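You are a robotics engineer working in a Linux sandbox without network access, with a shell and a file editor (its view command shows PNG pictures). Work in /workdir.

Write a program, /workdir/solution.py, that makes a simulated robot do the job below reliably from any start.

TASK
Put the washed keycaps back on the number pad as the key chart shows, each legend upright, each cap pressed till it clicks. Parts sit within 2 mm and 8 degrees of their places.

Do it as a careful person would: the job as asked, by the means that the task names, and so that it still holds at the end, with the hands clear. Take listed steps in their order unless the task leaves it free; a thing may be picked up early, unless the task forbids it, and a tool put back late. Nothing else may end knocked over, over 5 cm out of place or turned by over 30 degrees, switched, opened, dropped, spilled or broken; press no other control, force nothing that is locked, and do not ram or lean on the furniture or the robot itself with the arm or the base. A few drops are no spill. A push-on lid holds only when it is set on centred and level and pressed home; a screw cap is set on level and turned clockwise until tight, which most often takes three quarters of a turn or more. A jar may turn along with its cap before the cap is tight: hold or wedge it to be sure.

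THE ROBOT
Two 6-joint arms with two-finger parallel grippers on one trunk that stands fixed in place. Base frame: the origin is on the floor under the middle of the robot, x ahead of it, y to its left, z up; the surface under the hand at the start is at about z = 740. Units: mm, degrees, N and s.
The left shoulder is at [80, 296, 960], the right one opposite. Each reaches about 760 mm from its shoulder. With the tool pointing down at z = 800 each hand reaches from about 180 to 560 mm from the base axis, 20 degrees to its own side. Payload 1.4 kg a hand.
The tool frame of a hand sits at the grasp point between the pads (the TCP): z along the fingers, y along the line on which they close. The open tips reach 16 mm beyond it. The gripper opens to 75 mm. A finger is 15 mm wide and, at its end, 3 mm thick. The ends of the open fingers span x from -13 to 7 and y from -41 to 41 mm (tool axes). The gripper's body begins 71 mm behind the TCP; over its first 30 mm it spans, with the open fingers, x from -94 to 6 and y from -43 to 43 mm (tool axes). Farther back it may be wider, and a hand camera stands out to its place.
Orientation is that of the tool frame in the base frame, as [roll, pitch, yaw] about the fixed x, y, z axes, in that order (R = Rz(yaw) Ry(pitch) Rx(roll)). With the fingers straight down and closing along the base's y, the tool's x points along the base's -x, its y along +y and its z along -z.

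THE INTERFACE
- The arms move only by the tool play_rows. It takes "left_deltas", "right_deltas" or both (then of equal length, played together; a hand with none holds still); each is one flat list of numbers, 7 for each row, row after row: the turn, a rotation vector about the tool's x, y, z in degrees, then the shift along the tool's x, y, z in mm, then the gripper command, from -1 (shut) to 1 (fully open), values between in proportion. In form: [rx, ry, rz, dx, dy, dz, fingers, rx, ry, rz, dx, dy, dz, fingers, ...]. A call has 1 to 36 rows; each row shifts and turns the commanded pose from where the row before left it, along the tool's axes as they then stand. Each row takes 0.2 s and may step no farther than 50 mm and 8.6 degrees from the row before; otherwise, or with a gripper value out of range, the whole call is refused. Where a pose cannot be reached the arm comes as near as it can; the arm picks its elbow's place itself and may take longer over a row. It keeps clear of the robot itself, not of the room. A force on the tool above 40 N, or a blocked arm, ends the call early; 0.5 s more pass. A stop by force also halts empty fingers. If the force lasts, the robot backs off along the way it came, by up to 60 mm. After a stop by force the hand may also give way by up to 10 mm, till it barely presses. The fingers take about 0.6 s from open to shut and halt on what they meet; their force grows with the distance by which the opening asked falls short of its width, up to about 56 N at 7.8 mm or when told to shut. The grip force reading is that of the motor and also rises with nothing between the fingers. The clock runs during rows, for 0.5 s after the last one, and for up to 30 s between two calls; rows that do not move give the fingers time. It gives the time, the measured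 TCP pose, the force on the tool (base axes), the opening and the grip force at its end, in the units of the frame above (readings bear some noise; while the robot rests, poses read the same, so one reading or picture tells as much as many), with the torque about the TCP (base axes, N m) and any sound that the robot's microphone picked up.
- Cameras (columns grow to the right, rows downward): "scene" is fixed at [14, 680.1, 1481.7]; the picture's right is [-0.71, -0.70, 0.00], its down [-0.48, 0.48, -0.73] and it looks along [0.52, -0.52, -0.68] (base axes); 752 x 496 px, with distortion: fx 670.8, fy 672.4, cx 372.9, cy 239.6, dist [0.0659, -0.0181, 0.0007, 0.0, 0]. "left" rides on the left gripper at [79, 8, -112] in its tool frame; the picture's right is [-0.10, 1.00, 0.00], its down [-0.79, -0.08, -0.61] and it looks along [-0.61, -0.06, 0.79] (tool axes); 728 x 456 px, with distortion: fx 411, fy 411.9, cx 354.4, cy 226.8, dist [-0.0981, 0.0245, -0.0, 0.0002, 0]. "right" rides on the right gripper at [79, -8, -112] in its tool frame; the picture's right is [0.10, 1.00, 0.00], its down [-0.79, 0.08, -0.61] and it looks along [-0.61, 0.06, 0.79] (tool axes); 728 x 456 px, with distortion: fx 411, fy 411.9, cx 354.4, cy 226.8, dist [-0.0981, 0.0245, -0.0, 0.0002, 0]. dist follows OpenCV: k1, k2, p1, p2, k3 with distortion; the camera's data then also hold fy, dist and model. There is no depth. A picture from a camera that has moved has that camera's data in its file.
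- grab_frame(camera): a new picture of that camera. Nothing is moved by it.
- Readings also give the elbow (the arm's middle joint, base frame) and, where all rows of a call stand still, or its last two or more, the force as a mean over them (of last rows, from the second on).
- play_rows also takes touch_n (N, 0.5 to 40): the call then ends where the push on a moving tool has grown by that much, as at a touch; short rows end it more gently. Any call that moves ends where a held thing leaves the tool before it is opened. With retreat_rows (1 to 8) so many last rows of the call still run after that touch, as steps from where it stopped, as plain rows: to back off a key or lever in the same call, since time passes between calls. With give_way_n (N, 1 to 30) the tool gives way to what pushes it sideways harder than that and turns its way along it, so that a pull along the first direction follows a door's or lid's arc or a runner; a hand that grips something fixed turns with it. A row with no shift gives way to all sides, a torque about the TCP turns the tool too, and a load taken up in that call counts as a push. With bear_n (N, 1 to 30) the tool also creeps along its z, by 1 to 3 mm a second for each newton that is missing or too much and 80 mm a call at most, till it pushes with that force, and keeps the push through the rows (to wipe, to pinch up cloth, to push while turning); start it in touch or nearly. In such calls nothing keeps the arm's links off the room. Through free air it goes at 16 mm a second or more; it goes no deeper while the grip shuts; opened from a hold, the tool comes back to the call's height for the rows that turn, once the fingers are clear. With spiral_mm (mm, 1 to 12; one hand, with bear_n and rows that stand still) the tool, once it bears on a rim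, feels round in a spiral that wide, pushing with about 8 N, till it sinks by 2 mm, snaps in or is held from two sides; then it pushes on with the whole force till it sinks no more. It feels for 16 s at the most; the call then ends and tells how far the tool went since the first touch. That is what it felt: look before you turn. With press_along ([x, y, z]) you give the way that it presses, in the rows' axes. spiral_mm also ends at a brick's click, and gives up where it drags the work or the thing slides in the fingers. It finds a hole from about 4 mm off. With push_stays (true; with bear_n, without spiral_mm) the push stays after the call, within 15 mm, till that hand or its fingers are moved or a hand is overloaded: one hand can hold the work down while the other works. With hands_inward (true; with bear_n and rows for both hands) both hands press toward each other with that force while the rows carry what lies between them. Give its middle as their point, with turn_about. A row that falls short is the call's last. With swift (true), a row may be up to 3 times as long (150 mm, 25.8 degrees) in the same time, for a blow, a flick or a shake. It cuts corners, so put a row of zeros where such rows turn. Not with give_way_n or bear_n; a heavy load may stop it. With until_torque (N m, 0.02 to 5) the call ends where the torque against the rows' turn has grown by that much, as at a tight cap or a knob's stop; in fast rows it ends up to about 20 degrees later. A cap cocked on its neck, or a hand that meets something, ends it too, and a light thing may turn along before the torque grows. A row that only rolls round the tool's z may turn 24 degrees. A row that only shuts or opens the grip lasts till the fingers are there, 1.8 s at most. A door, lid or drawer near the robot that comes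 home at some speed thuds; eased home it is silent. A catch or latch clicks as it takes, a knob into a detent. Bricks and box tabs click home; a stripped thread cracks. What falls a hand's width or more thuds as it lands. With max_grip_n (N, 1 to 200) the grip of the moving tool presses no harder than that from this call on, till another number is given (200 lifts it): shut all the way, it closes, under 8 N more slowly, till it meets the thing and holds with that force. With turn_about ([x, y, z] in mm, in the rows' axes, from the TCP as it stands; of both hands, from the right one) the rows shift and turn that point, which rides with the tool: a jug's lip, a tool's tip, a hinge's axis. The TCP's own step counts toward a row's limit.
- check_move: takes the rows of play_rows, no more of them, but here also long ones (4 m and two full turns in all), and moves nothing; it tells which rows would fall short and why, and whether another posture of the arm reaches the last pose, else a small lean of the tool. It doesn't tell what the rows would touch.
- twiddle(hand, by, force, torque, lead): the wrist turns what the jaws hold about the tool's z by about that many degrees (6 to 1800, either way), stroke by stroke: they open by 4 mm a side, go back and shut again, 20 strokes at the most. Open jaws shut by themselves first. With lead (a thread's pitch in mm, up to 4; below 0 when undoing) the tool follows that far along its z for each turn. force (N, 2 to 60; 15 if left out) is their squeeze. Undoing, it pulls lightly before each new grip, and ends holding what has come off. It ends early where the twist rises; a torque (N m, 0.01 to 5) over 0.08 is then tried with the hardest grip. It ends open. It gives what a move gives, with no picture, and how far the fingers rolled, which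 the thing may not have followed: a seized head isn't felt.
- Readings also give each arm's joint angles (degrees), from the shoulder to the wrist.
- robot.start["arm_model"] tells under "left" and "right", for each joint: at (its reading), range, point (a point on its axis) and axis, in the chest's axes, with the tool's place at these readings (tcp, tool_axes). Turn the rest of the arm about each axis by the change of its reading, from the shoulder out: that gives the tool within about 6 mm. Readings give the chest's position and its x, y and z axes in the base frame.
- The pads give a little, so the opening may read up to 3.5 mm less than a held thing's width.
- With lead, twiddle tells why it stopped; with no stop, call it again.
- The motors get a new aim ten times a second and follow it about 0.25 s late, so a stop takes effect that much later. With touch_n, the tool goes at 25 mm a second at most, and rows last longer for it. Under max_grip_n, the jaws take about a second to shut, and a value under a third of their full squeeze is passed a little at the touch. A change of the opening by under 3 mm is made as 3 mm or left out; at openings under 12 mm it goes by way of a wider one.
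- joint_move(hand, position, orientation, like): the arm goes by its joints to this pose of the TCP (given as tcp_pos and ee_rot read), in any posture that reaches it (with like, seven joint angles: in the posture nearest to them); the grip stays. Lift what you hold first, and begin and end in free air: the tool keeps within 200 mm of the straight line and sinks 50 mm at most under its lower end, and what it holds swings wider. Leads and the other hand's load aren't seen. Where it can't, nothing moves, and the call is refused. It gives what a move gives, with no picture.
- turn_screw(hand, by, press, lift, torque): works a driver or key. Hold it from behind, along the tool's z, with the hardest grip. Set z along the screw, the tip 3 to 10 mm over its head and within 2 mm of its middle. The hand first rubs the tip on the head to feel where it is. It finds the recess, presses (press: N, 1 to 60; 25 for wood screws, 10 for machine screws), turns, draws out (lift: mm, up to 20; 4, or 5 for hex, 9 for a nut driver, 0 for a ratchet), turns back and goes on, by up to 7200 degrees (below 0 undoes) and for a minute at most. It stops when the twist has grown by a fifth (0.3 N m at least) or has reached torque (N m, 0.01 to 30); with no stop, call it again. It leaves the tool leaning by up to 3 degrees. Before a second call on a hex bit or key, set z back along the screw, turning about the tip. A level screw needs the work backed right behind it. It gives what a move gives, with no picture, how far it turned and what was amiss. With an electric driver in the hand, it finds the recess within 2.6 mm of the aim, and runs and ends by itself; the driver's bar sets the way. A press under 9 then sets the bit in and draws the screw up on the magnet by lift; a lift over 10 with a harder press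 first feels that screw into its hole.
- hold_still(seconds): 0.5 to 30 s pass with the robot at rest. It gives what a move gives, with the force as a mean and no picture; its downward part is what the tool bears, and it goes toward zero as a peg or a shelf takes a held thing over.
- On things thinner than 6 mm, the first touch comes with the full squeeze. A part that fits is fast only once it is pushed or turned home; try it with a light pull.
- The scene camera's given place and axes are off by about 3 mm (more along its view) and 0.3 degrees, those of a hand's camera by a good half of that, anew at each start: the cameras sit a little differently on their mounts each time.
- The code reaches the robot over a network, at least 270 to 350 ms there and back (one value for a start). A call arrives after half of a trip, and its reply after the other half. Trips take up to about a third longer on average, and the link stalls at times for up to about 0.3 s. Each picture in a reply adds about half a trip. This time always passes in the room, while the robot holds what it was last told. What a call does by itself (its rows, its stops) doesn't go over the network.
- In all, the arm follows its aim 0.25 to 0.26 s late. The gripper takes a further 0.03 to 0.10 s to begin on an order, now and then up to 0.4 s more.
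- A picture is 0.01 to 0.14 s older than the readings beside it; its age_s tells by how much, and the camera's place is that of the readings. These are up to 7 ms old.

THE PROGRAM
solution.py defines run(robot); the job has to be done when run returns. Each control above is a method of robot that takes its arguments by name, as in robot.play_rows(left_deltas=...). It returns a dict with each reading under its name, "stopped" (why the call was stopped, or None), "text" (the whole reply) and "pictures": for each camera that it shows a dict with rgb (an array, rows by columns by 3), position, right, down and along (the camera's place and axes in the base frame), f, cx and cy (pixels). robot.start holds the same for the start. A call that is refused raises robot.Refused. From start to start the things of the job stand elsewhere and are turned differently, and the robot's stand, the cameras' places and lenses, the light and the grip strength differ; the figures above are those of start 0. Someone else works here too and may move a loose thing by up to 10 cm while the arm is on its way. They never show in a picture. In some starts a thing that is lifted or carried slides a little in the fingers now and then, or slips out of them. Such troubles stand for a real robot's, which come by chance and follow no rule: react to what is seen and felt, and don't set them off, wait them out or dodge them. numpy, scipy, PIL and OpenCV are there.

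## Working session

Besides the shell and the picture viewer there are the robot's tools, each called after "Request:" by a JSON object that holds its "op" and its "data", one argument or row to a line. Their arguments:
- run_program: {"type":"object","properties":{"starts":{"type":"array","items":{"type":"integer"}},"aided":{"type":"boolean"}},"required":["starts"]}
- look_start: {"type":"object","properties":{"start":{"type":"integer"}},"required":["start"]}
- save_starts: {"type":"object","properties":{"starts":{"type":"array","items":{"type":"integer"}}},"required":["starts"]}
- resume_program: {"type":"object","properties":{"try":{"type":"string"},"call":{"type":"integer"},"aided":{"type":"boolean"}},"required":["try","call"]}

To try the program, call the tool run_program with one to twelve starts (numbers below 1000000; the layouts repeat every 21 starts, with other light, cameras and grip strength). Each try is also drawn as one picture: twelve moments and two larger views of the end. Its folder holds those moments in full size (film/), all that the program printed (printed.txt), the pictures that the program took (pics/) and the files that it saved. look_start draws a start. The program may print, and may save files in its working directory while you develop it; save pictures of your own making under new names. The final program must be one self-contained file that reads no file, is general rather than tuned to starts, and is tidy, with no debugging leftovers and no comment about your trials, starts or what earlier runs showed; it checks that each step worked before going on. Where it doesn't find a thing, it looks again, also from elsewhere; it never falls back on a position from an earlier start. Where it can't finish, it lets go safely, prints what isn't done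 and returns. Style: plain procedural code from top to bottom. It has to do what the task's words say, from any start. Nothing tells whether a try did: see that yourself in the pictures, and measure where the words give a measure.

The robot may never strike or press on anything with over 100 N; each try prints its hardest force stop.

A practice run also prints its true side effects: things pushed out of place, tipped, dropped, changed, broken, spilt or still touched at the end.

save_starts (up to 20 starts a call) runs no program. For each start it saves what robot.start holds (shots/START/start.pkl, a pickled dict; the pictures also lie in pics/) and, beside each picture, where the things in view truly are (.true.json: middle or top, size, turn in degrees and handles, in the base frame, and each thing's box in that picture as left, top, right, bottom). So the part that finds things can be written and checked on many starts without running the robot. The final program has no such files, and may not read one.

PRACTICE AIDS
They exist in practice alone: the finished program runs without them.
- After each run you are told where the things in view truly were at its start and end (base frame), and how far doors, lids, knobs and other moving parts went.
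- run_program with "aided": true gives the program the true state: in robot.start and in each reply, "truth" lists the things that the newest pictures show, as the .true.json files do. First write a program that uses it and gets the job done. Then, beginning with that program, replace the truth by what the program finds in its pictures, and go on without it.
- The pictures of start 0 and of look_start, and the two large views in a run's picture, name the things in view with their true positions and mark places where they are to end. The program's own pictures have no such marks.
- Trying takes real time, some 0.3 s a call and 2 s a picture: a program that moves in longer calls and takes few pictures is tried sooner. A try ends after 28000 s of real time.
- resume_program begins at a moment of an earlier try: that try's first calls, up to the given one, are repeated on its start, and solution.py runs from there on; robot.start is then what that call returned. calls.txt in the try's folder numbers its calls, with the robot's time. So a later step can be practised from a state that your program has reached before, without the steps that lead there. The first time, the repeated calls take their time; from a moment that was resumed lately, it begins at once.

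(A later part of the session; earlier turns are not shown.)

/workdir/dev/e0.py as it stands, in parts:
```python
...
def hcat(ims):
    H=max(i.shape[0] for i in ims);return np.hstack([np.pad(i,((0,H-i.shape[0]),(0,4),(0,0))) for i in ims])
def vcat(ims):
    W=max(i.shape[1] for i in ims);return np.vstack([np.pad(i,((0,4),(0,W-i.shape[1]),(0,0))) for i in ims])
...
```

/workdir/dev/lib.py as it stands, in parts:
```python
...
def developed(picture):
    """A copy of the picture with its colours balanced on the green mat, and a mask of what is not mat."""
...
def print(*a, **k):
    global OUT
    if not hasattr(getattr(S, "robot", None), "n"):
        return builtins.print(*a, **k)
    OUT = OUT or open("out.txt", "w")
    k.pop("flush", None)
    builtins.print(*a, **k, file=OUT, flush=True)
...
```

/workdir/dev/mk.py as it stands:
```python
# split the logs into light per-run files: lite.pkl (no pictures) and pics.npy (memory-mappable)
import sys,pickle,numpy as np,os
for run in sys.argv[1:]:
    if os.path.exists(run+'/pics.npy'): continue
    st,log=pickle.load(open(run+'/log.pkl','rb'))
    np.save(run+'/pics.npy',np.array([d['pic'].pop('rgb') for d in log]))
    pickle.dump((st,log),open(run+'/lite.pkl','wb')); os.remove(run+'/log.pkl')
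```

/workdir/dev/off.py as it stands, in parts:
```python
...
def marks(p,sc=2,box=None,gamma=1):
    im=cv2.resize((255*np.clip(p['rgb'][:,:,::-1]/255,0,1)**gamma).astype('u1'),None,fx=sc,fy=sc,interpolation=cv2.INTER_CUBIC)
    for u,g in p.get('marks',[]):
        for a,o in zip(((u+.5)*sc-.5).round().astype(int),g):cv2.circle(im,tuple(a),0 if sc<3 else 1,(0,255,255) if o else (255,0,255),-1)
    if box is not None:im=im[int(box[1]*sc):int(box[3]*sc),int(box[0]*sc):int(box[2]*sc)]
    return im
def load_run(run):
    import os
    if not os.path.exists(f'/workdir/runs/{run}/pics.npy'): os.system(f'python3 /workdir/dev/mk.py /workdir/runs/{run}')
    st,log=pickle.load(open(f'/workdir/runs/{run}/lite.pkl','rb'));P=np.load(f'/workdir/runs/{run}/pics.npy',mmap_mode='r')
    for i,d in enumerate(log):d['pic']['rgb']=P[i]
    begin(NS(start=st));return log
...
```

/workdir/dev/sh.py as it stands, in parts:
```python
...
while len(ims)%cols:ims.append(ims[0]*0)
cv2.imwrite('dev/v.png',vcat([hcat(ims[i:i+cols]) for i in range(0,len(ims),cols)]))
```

```bash
cd /workdir && for s in 0 7 10; do echo "== $s"; grep -n -B7 -A2 "moved?.*\] tip" runs/031_start$s/out.txt | grep -vE "went|pad " | cut -c1-200; done; grep -h "   held" runs/031_start{0,4,7,10,11}/out.txt | head -50 | cut -c1-100 | paste - - 
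```

```text
== 0
456-      moved? [ 0.   -0.25] 0.94730633 None tip [ 0.   -1.31  8.18] felt 7.8
457-      REFIT 0.87 53 turn [-0.5  -0.68  0.  ] tip [-0.   -1.88  7.9 ] excess -0.4 [ 0.  -0.5] 0.94274646
458-   #206 t 474 l  8 rows p [380.9, 331.3, 796.4] aim-q [-0.    0.25  0.15  0.51  0.11  0.05] F [-0.2, -0.4, 0.1] w 14.5 21.0 
459-   #207 t 476 l  1 rows p [380.6, 330.3, 796.3] aim-q [-0.18  0.31  0.02  0.6   0.08 -0.02] F [1.3, 0.5, 0.5] w 14.9 7.7 
460-   #208 t 480 l 17 rows p [558.1, 156.1, 820.6] aim-q [-0.04  0.13 -0.44  0.08  0.07  0.06] F [2.6, -0.6, 0.3] w 14.3 3.9 
463:      moved? [-3.   0.5] 0.9119301 [0.5 0. ] tip [1.88 0.   7.9 ] felt 8.3
464-      REFIT 0.83 49 turn [-3.1   0.29  0.  ] tip [ 4.92 -0.    8.82] excess -1.7 [1.   0.25] 0.9467279
465-  set down / left [480. 300.] yaw 0
466-   #210 t 484 l 12 rows p [482.3, 299.6, 793.1] aim-q [-0.02 -0.11 -0.2   0.24  0.07 -0.08] F [-0.3, 0.3, -1.8] w 14.3 4.0 
469:      moved? [-3.   0.5] 0.90272176 [0.5 0. ] tip [1.88 0.   7.9 ] felt 8.3
470-      REFIT 0.97 64 turn [-3.87  2.97  0.05] tip [4.44 0.   8.95] excess -1.9 [0.   0.25] 0.9659867
471-   #212 t 489 l 11 rows p [483.8, 299.3, 772.4] aim-q [ 0.03  2.41 -0.06 -1.09  0.17 -0.07] F [-3.4, -0.8, 7.4] w 14.3 4.1 
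== 7
377-   #199 t 428 l 21 rows p [554.6, 164.6, 810.4] aim-q [ 0.13  0.78 -1.54  0.58  0.1   0.11] F [-6.4, 2.1, 0.1] w 15.2 3.3 
380-      held (0.93672687, array([ 1.  , -0.25])) w 15.2
381-  set down / left [480.   0.] yaw -40
382-   #202 t 433 l 13 rows p [477.2, 4.5, 782.6] aim-q [-0.18 -0.02 -0.31  0.02 -0.04 -0.24] F [0.5, -0.4, -0.7] w 15.2 3.2 
384:      moved? [0.25 0.  ] 0.926083 [ 1.   -0.25] tip [-0.42  0.    7.96] felt 6.0
385-      REFIT 0.89 47 turn [ 0.93  0.3  -0.  ] tip [ 1.63 -0.    6.54] excess -1.6 [0.75 0.  ] 0.9238146
386-   #204 t 437 l 11 rows p [479.2, 1.7, 761.9] aim-q [-0.12  2.02 -0.16 -0.57  0.03 -0.03] F [-2.8, 2.0, 4.5] w 15.2 3.3 
== 10
276-      held (0.95788807, array([-0.5,  0. ])) w 14.6
277-  set down + left [360.   0.] yaw -40
278-   #146 t 353 l 15 rows p [359.4, 4.4, 784.7] aim-q [-0.02 -0.09  0.04 -0.2  -0.04  0.06] F [1.3, -0.4, 0.0] w 14.1 5.5 
281:      moved? [-3.    0.25] 0.9284662 [-0.25 -0.  ] tip [-1.27 -0.    8.71] felt 8.8
282-      REFIT 0.97 61 turn [-0.57 -0.33  0.  ] tip [ 0.49 -0.    9.08] excess -0.9 [-0.75  0.25] 0.9379645
283-   #148 t 357 l 11 rows p [362.0, 1.9, 764.0] aim-q [-0.01  2.35  0.08 -1.3  -0.07 -0.09] F [-3.2, 3.7, 8.5] w 14.1 5.4 
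      held (0.9563362, array([0.5, 0. ])) w 14.5	      held (0.9080242, array([0.5, 0. ])) w 14.5
      held (0.91030717, array([0.5, 0. ])) w 14.7	      held (0.9204973, array([0.5, 0. ])) w 14.7
      held (0.8085604, array([0.25, 0.  ])) w 14.3	      held (0.7522975, array([0.25, 0.  ])) w 14.3
      held (0.897333, array([ 0.75, -0.25])) w 14.1	      held (0.906581, array([ 0.5 , -0.25])) w 14.1
      held (0.9447491, array([ 0.5 , -0.25])) w 14.3	      held (0.89874846, array([ 0.5 , -0.25])) w 14.3
      held (0.88844895, array([0.75, 0.25])) w 14.9	      held (0.87659335, array([0.75, 0.25])) w 14.9
      held (0.9122761, array([0.5, 0. ])) w 14.3	      held (0.9210192, array([0.5, 0. ])) w 14.3
      held (0.9051456, array([0.5 , 0.25])) w 14.7	      held (0.9034705, array([0.5 , 0.25])) w 14.7
      held (0.91666204, array([0.5 , 0.25])) w 14.4	      held (0.92300004, array([0.5 , 0.25])) w 14.4
      held (0.96428263, array([0.5, 0. ])) w 33.6	      held (0.9629617, array([0.5, 0. ])) w 33.6
      held (0.8786314, array([0.5, 0. ])) w 14.4	      held (0.8730095, array([0.5, 0. ])) w 14.4
      held (0.8999437, array([0.5 , 0.25])) w 14.4	      held (0.8892754, array([0.5 , 0.25])) w 14.4
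      held (0.8618678, array([0.25, 0.25])) w 14.4	      held (0.8287833, array([0.  , 0.25])) w 14.4
      held (0.90006095, array([0.5, 0. ])) w 14.4	      held (0.8929227, array([0.5, 0. ])) w 14.4
      held (0.9460824, array([0.75, 0.  ])) w 14.7	      held (0.9527623, array([0.75, 0.  ])) w 14.7
      held (0.95643574, array([0.75, 0.  ])) w 14.4	      held (0.951736, array([0.75, 0.  ])) w 14.4
      held (0.90276414, array([0.5, 0. ])) w 14.0	      held (0.9083648, array([0.5, 0. ])) w 14.0
      held (0.87179714, array([0.25, 0.  ])) w 14.4	      held (0.87403715, array([0.25, 0.  ])) w 14.4
      held (0.90092415, array([ 0.75, -0.25])) w 14.4	      held (0.8928245, array([ 0.75, -0.25])) w 14.0
      held (0.7135081, array([0.5 , 0.25])) w 14.0	      held (0.69265306, array([0.5 , 0.25])) w 14.0
      held (0.8709926, array([0.75, 0.  ])) w 14.8	      held (0.8631053, array([0.75, 0.  ])) w 14.8
      held (0.9513433, array([ 0.5 , -0.25])) w 33.2	      held (0.9560959, array([ 0.5 , -0.25])) w 33.2
      held (0.93672687, array([ 1.  , -0.25])) w 15.2	      held (0.8566513, array([0.5 , 0.25])) w 14.8
      held (0.86706716, array([0.5 , 0.25])) w 14.8	      held (0.9393412, array([0.75, 0.25])) w 14.0
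      held (0.93174267, array([0.75, 0.25])) w 14.0	      held (0.8993987, array([0.75, 0.  ])) w 14.4
```

```bash
cd /workdir && python3 - <<'EOF'
import glob,re
for d in sorted(glob.glob('runs/028_start*'))+sorted(glob.glob('runs/031_start*')):
    L=open(d+'/out.txt').read().split('\n');key=None;n={}
    for i,l in enumerate(L):
        if l.startswith('CAP'):key=l.split()[1]
        m=re.match(r'   #(\d+)',l)
        if m: call=m.group(1)
        if 'REFIT' in l:
            f=[float(x) for x in re.findall(r'-?\d+\.?\d*',l.replace('np.float32','').replace('np.float64',''))]
            share,cnt=f[:2];tip=f[5:8];ex=f[8];mk=f[9:11];mt=f[11]
            why=[w for w,b in (('share',share<=.7),('excess',abs(ex)>=1.5),('illeg',mk[0]>90),('mark',90>(mk[0]**2+mk[1]**2)**.5>=1.2)) if b]
            if why and 'None' in L[i-1]:
                n[key]=n.get(key,0)+1
                if n[key]<3: print(d[5:],key,'#'+call,why,l.strip()[6:])
    print('   ',d[5:],n)
EOF
```

```text
028_start0 Num #167 ['share'] 0.65 32 turn [ 0.16 -0.72  0.01] tip [-0.89 -0.    7.35] excess -0.3 [ 1.   -0.25] 0.849349
028_start0 4 #429 ['mark'] 0.98 45 turn [-1.92 -0.68 -0.01] tip [-0.43  0.    5.76] excess -0.0 [1.5 0. ] 0.8341443
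028_start0 4 #432 ['share', 'excess', 'illeg'] 0.17 8 turn [-0.47 -1.86  0.01] tip [4.31 0.   7.91] excess -3.5 [99. 99.] 0.13739923
028_start0 Enter #469 ['excess'] 1.00 65 turn [-0.81  1.16  0.01] tip [-1.34  0.    9.75] excess 2.0 [0.5 0. ] 0.8075616
028_start0 . #652 ['illeg'] 0.86 42 turn [-0.31 -1.87  0.  ] tip [0.   0.82 9.07] excess 0.4 [99. 99.] 0.59930253
028_start0 . #658 ['illeg'] 1.00 49 turn [-0.22 -1.54  0.  ] tip [-0.    1.57  9.39] excess 0.8 [99. 99.] 0.63220173
    028_start0 {'Num': 1, '4': 2, 'Enter': 1, '.': 7}
028_start1 + #186 ['share'] 0.59 41 turn [-0.3   0.32  0.  ] tip [-1.48 -0.    8.12] excess 0.4 [-0.5  0. ] 0.9423681
028_start1 . #585 ['illeg'] 0.96 48 turn [-0.31  0.52  0.01] tip [0.47 0.   8.32] excess -0.2 [99. 99.] 0.66945267
028_start1 . #589 ['illeg'] 0.94 47 turn [-0.33  0.74  0.01] tip [ 0.38 -0.    8.35] excess -0.3 [99. 99.] 0.6679029
    028_start1 {'+': 1, '.': 2}
028_start10 * #140 ['share'] 0.61 39 turn [-0.21  0.22 -0.  ] tip [1.87 0.   8.41] excess 0.3 [0.75 0.  ] 0.9723966
028_start10 Num #270 ['share', 'illeg'] 0.70 35 turn [ 0.69 -2.37 -0.02] tip [-0.    0.52  7.24] excess -0.8 [99. 99.] 0.5228702
028_start10 Num #273 ['illeg'] 0.88 42 turn [-0.57 -3.27  0.02] tip [0.   1.08 7.18] excess 0.1 [99. 99.] 0.5355005
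028_start10 + #336 ['mark'] 0.72 47 turn [-0.25 -3.74  0.05] tip [0.64 0.   8.47] excess 0.1 [2. 0.] 0.9323629
028_start10 + #342 ['share'] 0.69 46 turn [ 0.88 -0.61  0.01] tip [-1.22  0.    8.4 ] excess 0.3 [0.75 0.  ] 0.94537896
    028_start10 {'*': 1, 'Num': 2, '+': 2}
028_start11 3 #474 ['share', 'illeg'] 0.35 19 turn [0.89 0.21 0.  ] tip [-0.74  0.    3.  ] excess -1.3 [99. 99.] 0.20797254
028_start11 3 #477 ['share', 'excess', 'illeg'] 0.08 5 turn [ 0.12 -0.08 -0.  ] tip [10.98 -0.    5.82] excess -10.1 [99. 99.] 0.15768656
028_start11 . #562 ['illeg'] 1.00 53 turn [ 1.35 -0.24  0.  ] tip [0.69 0.   7.51] excess 0.4 [99. 99.] 0.55225325
028_start11 . #565 ['illeg'] 0.98 52 turn [ 1.31 -0.16  0.  ] tip [ 0.77 -0.    7.49] excess 0.5 [99. 99.] 0.42158818
    028_start11 {'3': 2, '.': 2}
    028_start12 {}
028_start2 / #84 ['mark'] 0.72 36 turn [ 1.28  0.42 -0.02] tip [-0.73 -0.    6.42] excess -0.3 [ 1.5  -0.25] 0.9064461
028_start2 Num #125 ['share'] 0.61 39 turn [ 1.78 -0.7  -0.  ] tip [0.84 0.   6.87] excess 0.5 [ 0.75 -0.25] 0.8221333
    028_start2 {'/': 1, 'Num': 1}
    028_start3 {}
028_start4 - #32 ['illeg'] 0.88 45 turn [-0.18 -0.71 -0.  ] tip [0.98 0.   8.86] excess -0.2 [99. 99.] 0.48837566
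028_start4 - #36 ['illeg'] 0.92 47 turn [ 0.47 -0.27  0.  ] tip [0.7  0.   9.42] excess 0.2 [99. 99.] 0.41508418
028_start4 / #546 ['mark'] 0.84 43 turn [ 0.72 -1.13  0.  ] tip [ 1.78 -0.    8.14] excess -0.4 [ 1.25 -0.25] 0.9459252
028_start4 / #554 ['mark'] 0.88 46 turn [ 1.01 -0.22  0.  ] tip [2.39 0.   8.86] excess -0.3 [1.25 0.  ] 0.94353694
    028_start4 {'-': 40, '/': 2}
028_start5 Num #293 ['share'] 0.70 35 turn [-1.05 -0.19 -0.01] tip [0.99 0.   7.06] excess -0.2 [0.5  0.25] 0.90260476
028_start5 . #810 ['illeg'] 0.96 48 turn [-0.6  -0.22  0.  ] tip [-0.    1.83  8.25] excess 0.0 [99. 99.] 0.49820122
028_start5 . #819 ['illeg'] 0.98 54 turn [-0.28 -0.29  0.  ] tip [ 0.   -1.54  8.6 ] excess 0.3 [99. 99.] 0.5822954
    028_start5 {'Num': 1, '.': 4}
028_start6 + #251 ['share'] 0.69 48 turn [-1.12  0.6  -0.  ] tip [ 0.54 -0.    8.11] excess 0.4 [-0.75  0.  ] 0.95838964
028_start6 + #255 ['share'] 0.65 45 turn [-0.53  0.91 -0.01] tip [ 0.34 -0.    8.48] excess -0.7 [-0.75 -0.25] 0.94373786
028_start6 6 #526 ['mark'] 0.77 41 turn [-0.32 -0.08 -0.  ] tip [-0.46  0.   10.03] excess -0.0 [2.5  0.25] 0.83809334
028_start6 6 #558 ['share', 'excess', 'illeg'] 0.41 20 turn [ 2.32 -1.    0.02] tip [-5.68  0.    3.05] excess 4.6 [99. 99.] 0.25773066
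028_start6 Enter #660 ['excess'] 0.94 65 turn [0.13 0.29 0.01] tip [-2.43  0.    9.49] excess 1.5 [0.5  0.25] 0.83281666
028_start6 . #830 ['illeg'] 0.96 49 turn [-0.57  0.48  0.02] tip [0.03 0.   8.65] excess 0.3 [99. 99.] 0.5884392
028_start6 . #834 ['illeg'] 0.96 49 turn [-0.91  0.68  0.02] tip [-0.23  0.    8.74] excess 0.0 [99. 99.] 0.5920716
    028_start6 {'+': 9, '6': 3, 'Enter': 1, '.': 5}
028_start7 . #729 ['illeg'] 0.96 47 turn [-0.25 -1.38  0.  ] tip [-0.    0.1   5.97] excess 0.1 [99. 99.] 0.50824505
028_start7 . #732 ['illeg'] 0.94 46 turn [-0.21 -1.14 -0.  ] tip [-0.    0.08  6.02] excess -0.0 [99. 99.] 0.5801698
    028_start7 {'.': 2}
028_start9 / #114 ['share'] 0.63 33 turn [-2.08 -0.81 -0.01] tip [-0.8   0.    8.04] excess 0.6 [0.75 0.  ] 0.93788254
028_start9 6 #352 ['excess'] 0.81 46 turn [-0.04 -0.13 -0.  ] tip [ 0.   -1.11 10.54] excess 1.5 [ 0.   -0.75] 0.8854667
    028_start9 {'/': 1, '6': 1}
    031_start0 {}
031_start10 + #132 ['share'] 0.65 41 turn [-0.15  0.17  0.  ] tip [0.85 0.   9.22] excess 0.1 [0.25 0.  ] 0.95400983
031_start10 Enter #242 ['excess'] 0.98 63 turn [-0.48  0.79  0.  ] tip [-1.8  -0.    9.85] excess 1.8 [0.5 0. ] 0.73284763
    031_start10 {'+': 1, 'Enter': 1}
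031_start11 + #156 ['share'] 0.69 45 turn [-0.63 -0.31 -0.01] tip [-0.03 -0.    9.08] excess 0.5 [-0.5   0.25] 0.95160055
    031_start11 {'+': 1}
    031_start13 {}
031_start16 Enter #58 ['excess'] 0.97 65 turn [-0.34  0.48  0.  ] tip [-0.   -0.    9.46] excess 1.6 [0.5 0. ] 0.8414926
031_start16 / #249 ['share'] 0.69 36 turn [-0.94  0.01  0.  ] tip [ 0.07 -0.    7.58] excess 0.5 [0.5 0. ] 0.93591094
    031_start16 {'Enter': 1, '/': 1}
031_start19 / #50 ['share'] 0.65 39 turn [-0.26  0.08  0.  ] tip [-2.5 -0.   9.6] excess 0.4 [0.5 0. ] 0.96879387
    031_start19 {'/': 1}
031_start4 - #92 ['illeg'] 0.94 49 turn [ 0.37 -0.52 -0.01] tip [ 1.16 -0.    9.5 ] excess 0.0 [99. 99.] 0.63656723
031_start4 - #96 ['illeg'] 0.90 45 turn [ 0.36 -0.49 -0.01] tip [ 1.8  -0.    9.02] excess -0.6 [99. 99.] 0.61744064
031_start4 / #183 ['share'] 0.61 31 turn [ 2.48 -1.63 -0.01] tip [-0.42 -0.    7.08] excess 0.4 [ 1.   -0.25] 0.899
031_start4 / #218 ['mark'] 0.82 42 turn [-0.08 -0.12 -0.  ] tip [-1.59  0.    9.05] excess 1.1 [ 1.25 -0.25] 0.9329093
    031_start4 {'-': 7, '/': 2}
031_start7 + #236 ['share'] 0.70 50 turn [-1.15 -0.6  -0.01] tip [0.14 0.   9.79] excess 0.6 [0.75 0.  ] 0.9370035
    031_start7 {'+': 1}
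```

```bash
cd /workdir && cat dev/sh.py; cat > dev/m1.py <<'EOF'
import sys; sys.path.insert(0,'dev')
from off import *
ims=[]
for spec in sys.argv[1:]:
    run,call=spec.split(':');log=load_run(run)
    d=min(log,key=lambda d:abs(d['call']-int(call)-1))
    p=dict(developed(d['pic']))
    im=marks(p,3,(310,200,430,310),0.7);cv2.putText(im,spec[4:],(3,14),0,.5,(0,255,0));ims.append(im)
rows=[hcat(ims[i:i+4]) for i in range(0,len(ims),4)]
cv2.imwrite('dev/v.png',vcat(rows))
EOF
rm -f dev/v.png; python3 dev/m1.py 028_start4:32 031_start4:92 028_start0:652 028_start11:562 028_start0:167 028_start1:186 028_start10:140 028_start10:270 028_start0:469 028_start6:526 028_start11:474 028_start0:429
```

```text
from off import *
# sh.py rundir cols scale x0,y0,x1,y1 idx...
log=load_run(sys.argv[1].split('/')[-1]);cols=int(sys.argv[2]);sc=float(sys.argv[3]);box=[int(v) for v in sys.argv[4].split(',')];ims=[]
for a in sys.argv[5:]:
    raw=a.endswith('r');a=a.rstrip('r')
    d=[x for x in log if x['call']==int(a[1:])][0] if a[0]=='c' else log[int(a)]
    p=dict(d['pic'])
    if raw:p.pop('marks',None)
    im=marks(p,sc,box,.75);cv2.putText(im,'%s c%d %s'%(a,d['call'],d['tag']),(3,14),0,.45,(255,255,255));ims.append(im)
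while len(ims)%cols:ims.append(ims[0]*0)
cv2.imwrite('dev/v.png',vcat([hcat(ims[i:i+cols]) for i in range(0,len(ims),cols)]))
```

View /workdir/dev/v.png

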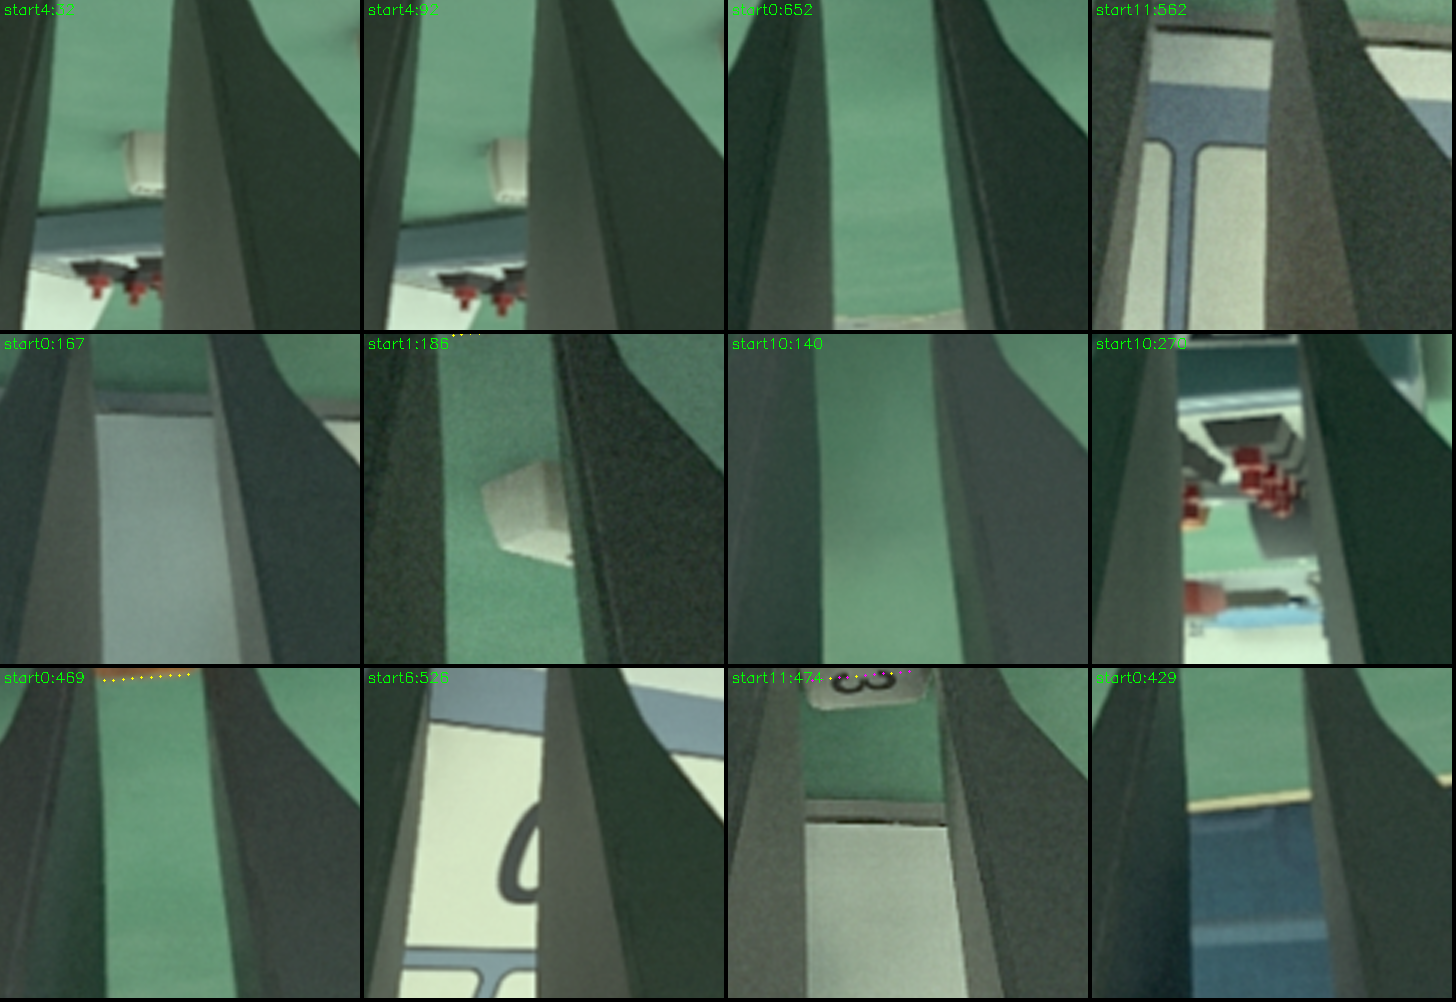

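```bash
cd /workdir && sed -i 's/(310,200,430,310)/(300,120,400,215)/' dev/m1.py; rm -f dev/v.png; python3 dev/m1.py 028_start4:32 031_start4:92 028_start0:652 028_start11:562 028_start0:167 028_start1:186 028_start10:140 028_start10:270 028_start0:469 028_start6:526 028_start11:474 028_start0:429
```

```text
(no output)
```

View /workdir/dev/v.png

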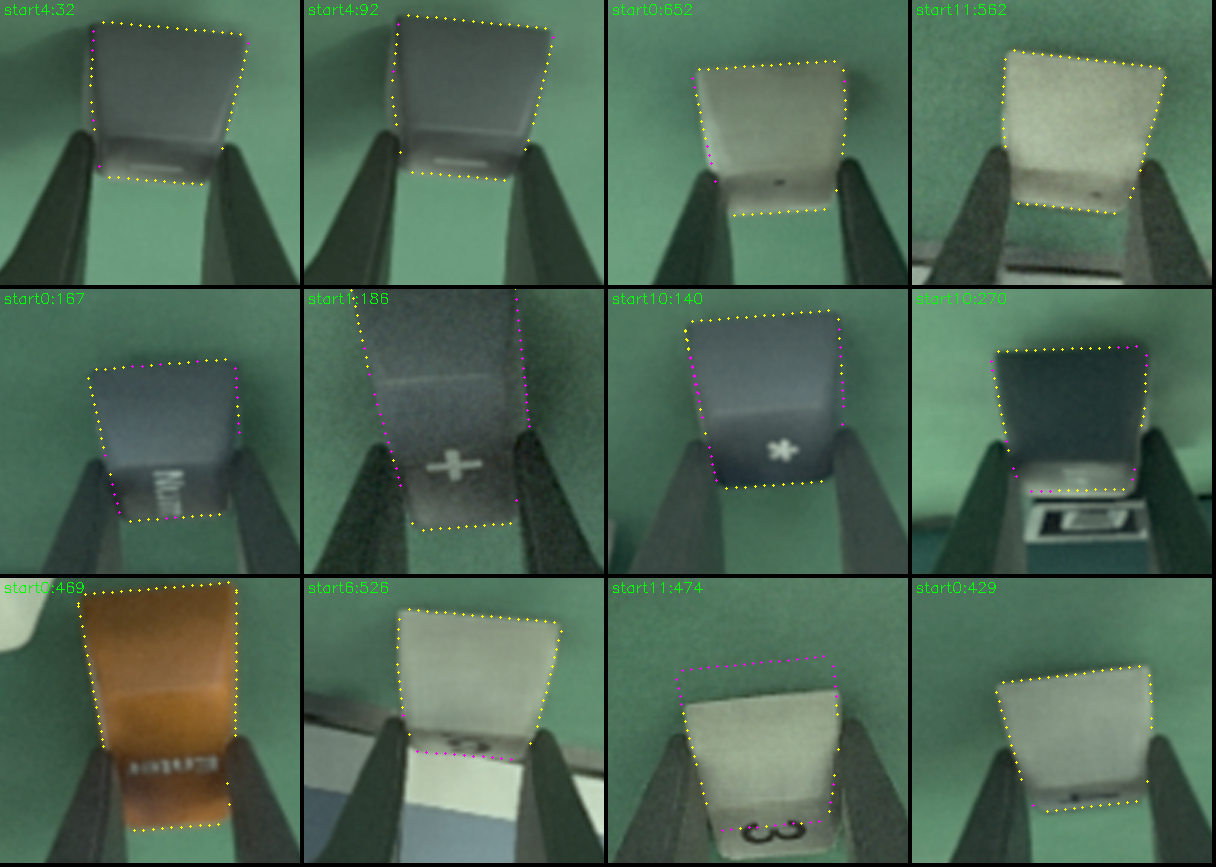

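```bash
cd /workdir && awk '/^CAP 1 /{n++} n==1' runs/031_start0/out.txt | head -62 | cut -c1-170
```

```text
CAP 1 time 276 [([352.0, 258.0, 746.0], -70.0, 0, [740.0, 752.0])]
  hover 1 left 0 28 cost 0.2 [352.32 256.92] yaw 21
   #125 t 280 l 17 rows p [353.7, 252.5, 806.7] aim-q [ 0.02  0.33  0.22 -0.17  0.01  0.14] F [-0.5, -0.5, 0.5] w 35.3 0.1 
      went [ 1.78 -0.2   2.33] [-0.02 -0.33 -0.22  0.17 -0.01 -0.14]
      pad 0.81 375 shown 1.0 [ 0.17  0.05  0.28 -0.81  2.13 -2.12]
      reach [ -0.12  -0.11  -0.13   2.11  -1.21 -59.5 ]
   #127 t 284 l  8 rows p [347.4, 254.1, 766.9] aim-q [-0.02 -0.28 -0.32 -0.28 -0.04  0.38] F [-1.6, 0.2, -1.4] w 35.3 0.0 
      miss [ 0.02  0.28  0.32  0.28  0.04 -0.38]
      reach [ 0.66  0.95  0.08 -3.19  2.17  4.63]
   #128 t 286 l  9 rows p [352.1, 252.7, 769.4] aim-q [ 0.05 -0.19 -0.03  0.22  0.08  0.08] F [-0.9, -1.0, -1.3] w 35.3 0.0 
      miss [-0.05  0.19  0.03 -0.22 -0.08 -0.08]
      reach [ 0.35  0.63 -0.02  0.06  0.03  1.29]
   #129 t 289 l  9 rows p [351.6, 253.0, 769.3] aim-q [ 0.07 -0.22  0.09 -0.12  0.03  0.04] F [-0.9, -0.6, -0.5] w 35.3 0.2 
      miss [-0.07  0.22 -0.09  0.12 -0.03 -0.04]
      reach [ 0.37  0.7  -0.05 -0.29  0.35  1.38]
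   #130 t 291 l  4 rows p [352.2, 251.4, 769.4] aim-q [-0.05 -0.02 -0.03 -0.03  0.4   0.19] F [1.5, -0.4, -0.3] w 35.3 0.1 
      reach [ 0.25  0.7   0.23 -0.24 -0.85  1.47]
   #132 t 294 l  9 rows p [350.6, 252.4, 768.2] aim-q [-0.15 -0.44  0.06 -0.13 -0.11 -0.13] F [1.4, 0.1, -0.6] w 35.3 0.0 
      miss [ 0.15  0.44 -0.06  0.13  0.11  0.13]
      reach [ 0.43  0.76 -0.05 -1.2   0.31  3.11]
   #133 t 297 l  9 rows p [349.1, 252.9, 767.7] aim-q [-0.07 -0.42 -0.02 -0.38 -0.06 -0.01] F [-1.0, 0.0, -0.5] w 35.3 0.1 
      miss [0.07 0.42 0.02 0.38 0.06 0.01]
      reach [ 0.55  0.84 -0.04 -2.2   1.06  3.71]
   #134 t 300 l  9 rows p [349.2, 252.7, 767.4] aim-q [-0.04 -0.51  0.02 -0.34  0.03 -0.01] F [-0.5, 0.4, -1.7] w 35.3 0.0 
      miss [ 0.04  0.51 -0.02  0.34 -0.03  0.01]
      reach [ 0.55  0.84 -0.04 -2.17  0.93  4.21]
   #135 t 302 l  9 rows p [351.6, 252.8, 768.2] aim-q [ 0.07 -0.48  0.01  0.22  0.03  0.05] F [-0.9, -0.6, -0.3] w 35.3 0.0 
      miss [-0.07  0.48 -0.01 -0.22 -0.03 -0.05]
      pad 0.73 295 shown 1.0 [ 0.01 -0.07 -0.1  -0.94 -0.67 -0.16]
  at cap [0.55 0.64 7.  ] twist -0.6 lift 0.1
      reach [ 0.46  0.67 -0.07  0.42  0.45  3.35]
   #137 t 306 l  9 rows p [350.2, 252.2, 767.4] aim-q [ 0.03 -0.65 -0.06  0.36  0.08  0.09] F [3.3, -0.3, -1.5] w 35.3 0.0 
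      miss [-0.03  0.65  0.06 -0.36 -0.08 -0.09]
      reach [ 0.42  0.8  -0.   -0.85  0.4   4.63]
   #138 t 309 l  9 rows p [349.7, 252.0, 767.7] aim-q [-0.08 -0.59  0.05 -0.03 -0.03 -0.04] F [0.4, -0.2, -0.6] w 35.3 0.1 
      miss [ 0.08  0.59 -0.05  0.03  0.03  0.04]
      reach [ 0.45  0.83 -0.03 -1.28  0.43  4.08]
   #139 t 311 l  9 rows p [349.5, 253.3, 767.4] aim-q [ 0.08 -0.6  -0.05  0.07 -0.17  0.07] F [0.5, -0.4, -1.6] w 35.3 0.1 
      miss [-0.08  0.6   0.05 -0.07  0.17 -0.07]
      reach [ 0.55  0.8  -0.09 -1.11  1.33  4.47]
   #140 t 314 l  9 rows p [351.6, 251.9, 768.2] aim-q [-0.03 -0.6   0.03  0.48 -0.04 -0.05] F [2.0, 0.0, -1.0] w 35.3 0.2 
      miss [ 0.03  0.6  -0.03 -0.48  0.04  0.05]
      reach [ 0.37  0.69 -0.06  0.12 -0.12  3.54]
   #141 t 317 l  9 rows p [350.9, 252.1, 768.1] aim-q [ 0.01 -0.54 -0.05  0.39  0.03  0.04] F [-0.3, -0.1, -1.3] w 35.3 0.1 
      miss [-0.01  0.54  0.05 -0.39 -0.03 -0.04]
      reach [ 0.4   0.73 -0.03 -0.36  0.18  3.64]
   #142 t 319 l  9 rows p [351.7, 252.3, 768.0] aim-q [ 0.08 -0.66  0.04  0.52  0.03  0.04] F [0.0, -0.6, -1.2] w 35.3 0.1 
      miss [-0.08  0.66 -0.04 -0.52 -0.03 -0.04]
      reach [ 0.37  0.69 -0.06  0.26  0.1   3.9 ]
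   #143 t 322 l  9 rows p [349.6, 252.2, 767.5] aim-q [ 0.04 -0.6  -0.04  0.1   0.14 -0.01] F [1.6, -1.4, -0.7] w 35.3 0.2 
      miss [-0.04  0.6   0.04 -0.1  -0.14  0.01]
      reach [ 0.39  0.86 -0.03 -1.41  0.55  4.57]
   #144 t 325 l  9 rows p [352.0, 252.0, 768.9] aim-q [-0.03 -0.44 -0.02  0.52 -0.08 -0.07] F [1.0, -0.3, -1.8] w 35.3 0.1 
      miss [ 0.03  0.44  0.02 -0.52  0.08  0.07]
      pad 0.75 293 shown 1.0 [ 0.08 -0.13  0.17  0.31  1.33 -0.35]
  at cap [ 0.68 -1.25  7.39] twist -0.2 lift 0.3
      reach [ 0.29  0.67 -0.1   0.53 -0.79  2.66]
   #146 t 328 l  9 rows p [351.0, 252.8, 768.6] aim-q [-0.08 -0.47 -0.04  0.45 -0.12  0.06] F [0.4, 0.6, -1.4] w 35.3 0.0 
      miss [ 0.08  0.47  0.04 -0.45  0.12 -0.06]
      reach [ 0.44  0.69 -0.   -0.    0.05  2.96]
   #147 t 331 l  9 rows p [351.6, 253.0, 768.7] aim-q [ 0.11 -0.48 -0.05  0.6   0.08  0.07] F [1.6, -1.3, -1.4] w 35.3 0.0 
      miss [-0.11  0.48  0.05 -0.6  -0.08 -0.07]
```

```bash
cd /workdir && cat > dev/s5.py <<'EOF'
import glob,re,sys,numpy as np
np.set_printoptions(precision=2,suppress=True,linewidth=200)
num=lambda s:np.array([float(x) for x in re.findall(r'-?\d+\.?\d*',s)])
R=[]
for di,d in enumerate(sorted(sum((glob.glob(a) for a in sys.argv[1:]),[]))):
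    g=0;k=0
    for l in open(d+'/out.txt'):
        m=re.match(r'   #(\d+) t (\d+) (.) +(\d+) rows p \[(.*?)\].* w (\S+) (\S+)',l)
        if m: p=num(m.group(5));h=m.group(3);ff=float(m.group(7))
        if 'went' in l: g+=1;k=0
        if l.startswith('      miss'):
            r=np.hypot(p[0]-60,p[1]-(300 if h=='l' else -300))
            R.append([di,g,k,r,h=='l',ff>3,*num(l)]);k+=1
R=np.array(R);print(len(R))
ok=(abs(R[:,6:])<2).all(1);R=R[ok]
for lo in range(220,680,50):
    s=(R[:,3]>=lo)&(R[:,3]<lo+50)
    for first in (1,0):
        t=s&((R[:,2]==0)==first)
        if t.sum()>3:print(lo,'first' if first else 'later',t.sum(),R[t,6:].mean(0),R[t,6:].std(0))
same=(R[1:,0]==R[:-1,0])&(R[1:,1]==R[:-1,1])
for nm,s in (('0->1',same&(R[:-1,2]==0)),('later',same&(R[:-1,2]>0))):
    a,b=R[:-1][s,6:],R[1:][s,6:];print(nm,s.sum(),'slope',(a*b).sum(0)/(a*a).sum(0),'rms',np.sqrt((b*b).mean(0)))
for di in np.unique(R[:,0]):
    for h in (1,0):
        s=(R[:,0]==di)&(R[:,4]==h)&(R[:,2]==0)
        if s.sum()>4:print(di,h,s.sum(),R[s,6:].mean(0),R[s,6:].std(0))
EOF
python3 dev/s5.py 'runs/028_start*'
```

```text
2510
220 later 88 [-0.02  0.74 -0.01  0.01  0.01 -0.03] [0.1  0.28 0.07 0.19 0.11 0.11]
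270 first 18 [ 0.    0.44  0.09 -0.18 -0.06 -0.04] [0.11 0.23 0.15 0.17 0.13 0.22]
270 later 342 [ 0.01  0.6   0.01 -0.12 -0.    0.01] [0.09 0.3  0.07 0.3  0.13 0.12]
320 first 19 [ 0.    0.25  0.09 -0.16  0.06 -0.03] [0.1  0.14 0.09 0.22 0.17 0.15]
320 later 149 [-0.    0.32 -0.    0.06  0.02  0.02] [0.07 0.15 0.06 0.22 0.11 0.12]
370 first 48 [ 0.02  0.11  0.09 -0.13  0.03  0.03] [0.09 0.18 0.16 0.25 0.16 0.14]
370 later 288 [-0.    0.27 -0.   -0.03  0.02 -0.  ] [0.06 0.19 0.08 0.28 0.11 0.11]
420 first 90 [ 0.01  0.05  0.01 -0.06 -0.01  0.02] [0.07 0.17 0.14 0.25 0.17 0.15]
420 later 275 [-0.    0.2   0.01 -0.02  0.02 -0.  ] [0.07 0.24 0.1  0.26 0.14 0.11]
470 first 124 [ 0.01 -0.08  0.06 -0.08  0.01  0.02] [0.07 0.22 0.27 0.29 0.14 0.13]
470 later 298 [0.   0.02 0.02 0.01 0.02 0.01] [0.05 0.27 0.17 0.32 0.11 0.1 ]
520 first 142 [ 0.01 -0.19  0.1  -0.13 -0.03  0.01] [0.06 0.24 0.32 0.27 0.15 0.12]
520 later 411 [ 0.   -0.12  0.12 -0.13 -0.01 -0.01] [0.05 0.32 0.43 0.34 0.12 0.11]
570 first 38 [ 0.01 -0.22  0.03  0.02  0.    0.03] [0.06 0.38 0.44 0.34 0.12 0.13]
570 later 111 [-0.   -0.06  0.14 -0.06 -0.   -0.02] [0.05 0.31 0.49 0.38 0.11 0.13]
620 first 8 [ 0.03 -0.33 -0.09  0.16  0.06 -0.03] [0.07 0.34 0.37 0.29 0.09 0.14]
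620 later 53 [-0.   -0.16  0.03 -0.   -0.01  0.02] [0.05 0.34 0.55 0.4  0.15 0.1 ]
0->1 322 slope [ 0.04  0.54  0.16  0.36  0.13 -0.09] rms [0.06 0.29 0.28 0.3  0.13 0.12]
later 1693 slope [-0.05  0.85  0.21  0.39  0.16 -0.15] rms [0.07 0.45 0.26 0.32 0.12 0.11]
0.0 1 35 [ 0.01 -0.09  0.08 -0.12 -0.    0.06] [0.08 0.28 0.13 0.23 0.17 0.14]
1.0 1 32 [ 0.01 -0.03  0.09  0.1   0.07  0.04] [0.07 0.27 0.26 0.26 0.14 0.13]
1.0 0 6 [-0.   -0.14  0.27 -0.1   0.03  0.06] [0.05 0.26 0.41 0.28 0.12 0.16]
2.0 1 26 [ 0.01 -0.02  0.05 -0.09 -0.01  0.03] [0.06 0.26 0.15 0.21 0.24 0.14]
2.0 0 11 [-0.02 -0.03 -0.03  0.03  0.01  0.05] [0.09 0.36 0.4  0.27 0.12 0.14]
3.0 1 36 [ 0.02 -0.06  0.14 -0.08  0.01  0.01] [0.07 0.27 0.26 0.27 0.14 0.13]
3.0 0 14 [ 0.04 -0.18  0.16 -0.09 -0.01 -0.02] [0.06 0.36 0.37 0.31 0.1  0.15]
4.0 1 25 [ 0.    0.05  0.   -0.23  0.02  0.02] [0.05 0.2  0.16 0.24 0.16 0.1 ]
4.0 0 14 [ 0.02 -0.35  0.19 -0.09 -0.02  0.  ] [0.06 0.37 0.27 0.33 0.11 0.12]
5.0 1 33 [-0.01  0.01  0.02 -0.08 -0.03  0.02] [0.08 0.23 0.12 0.25 0.13 0.11]
5.0 0 14 [ 0.05 -0.05 -0.03 -0.02 -0.05  0.04] [0.05 0.25 0.39 0.27 0.09 0.15]
6.0 1 35 [-0.   -0.02  0.09 -0.1  -0.01 -0.04] [0.07 0.23 0.14 0.19 0.14 0.13]
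6.0 0 9 [ 0.05 -0.13  0.09 -0.1  -0.02 -0.03] [0.06 0.28 0.13 0.23 0.09 0.11]
7.0 1 22 [ 0.02  0.09 -0.17 -0.14  0.01  0.04] [0.04 0.23 0.19 0.29 0.17 0.15]
8.0 1 42 [ 0.02 -0.22  0.2  -0.19 -0.01 -0.  ] [0.08 0.26 0.39 0.23 0.17 0.15]
8.0 0 6 [ 0.03  0.13 -0.18 -0.06 -0.05  0.08] [0.04 0.21 0.33 0.21 0.17 0.08]
9.0 1 39 [ 0.02  0.05  0.02  0.02 -0.01 -0.01] [0.09 0.23 0.12 0.29 0.12 0.14]
9.0 0 8 [ 0.06 -0.28 -0.03  0.03 -0.01 -0.02] [0.04 0.35 0.37 0.3  0.14 0.13]
10.0 1 37 [ 0.    0.04  0.01 -0.17 -0.04  0.02] [0.09 0.29 0.19 0.21 0.15 0.14]
11.0 1 28 [ 0.03 -0.07  0.11 -0.17 -0.01  0.02] [0.06 0.22 0.33 0.34 0.13 0.15]
11.0 0 10 [ 0.02 -0.12  0.01 -0.06 -0.08  0.05] [0.07 0.3  0.2  0.32 0.12 0.1 ]
```

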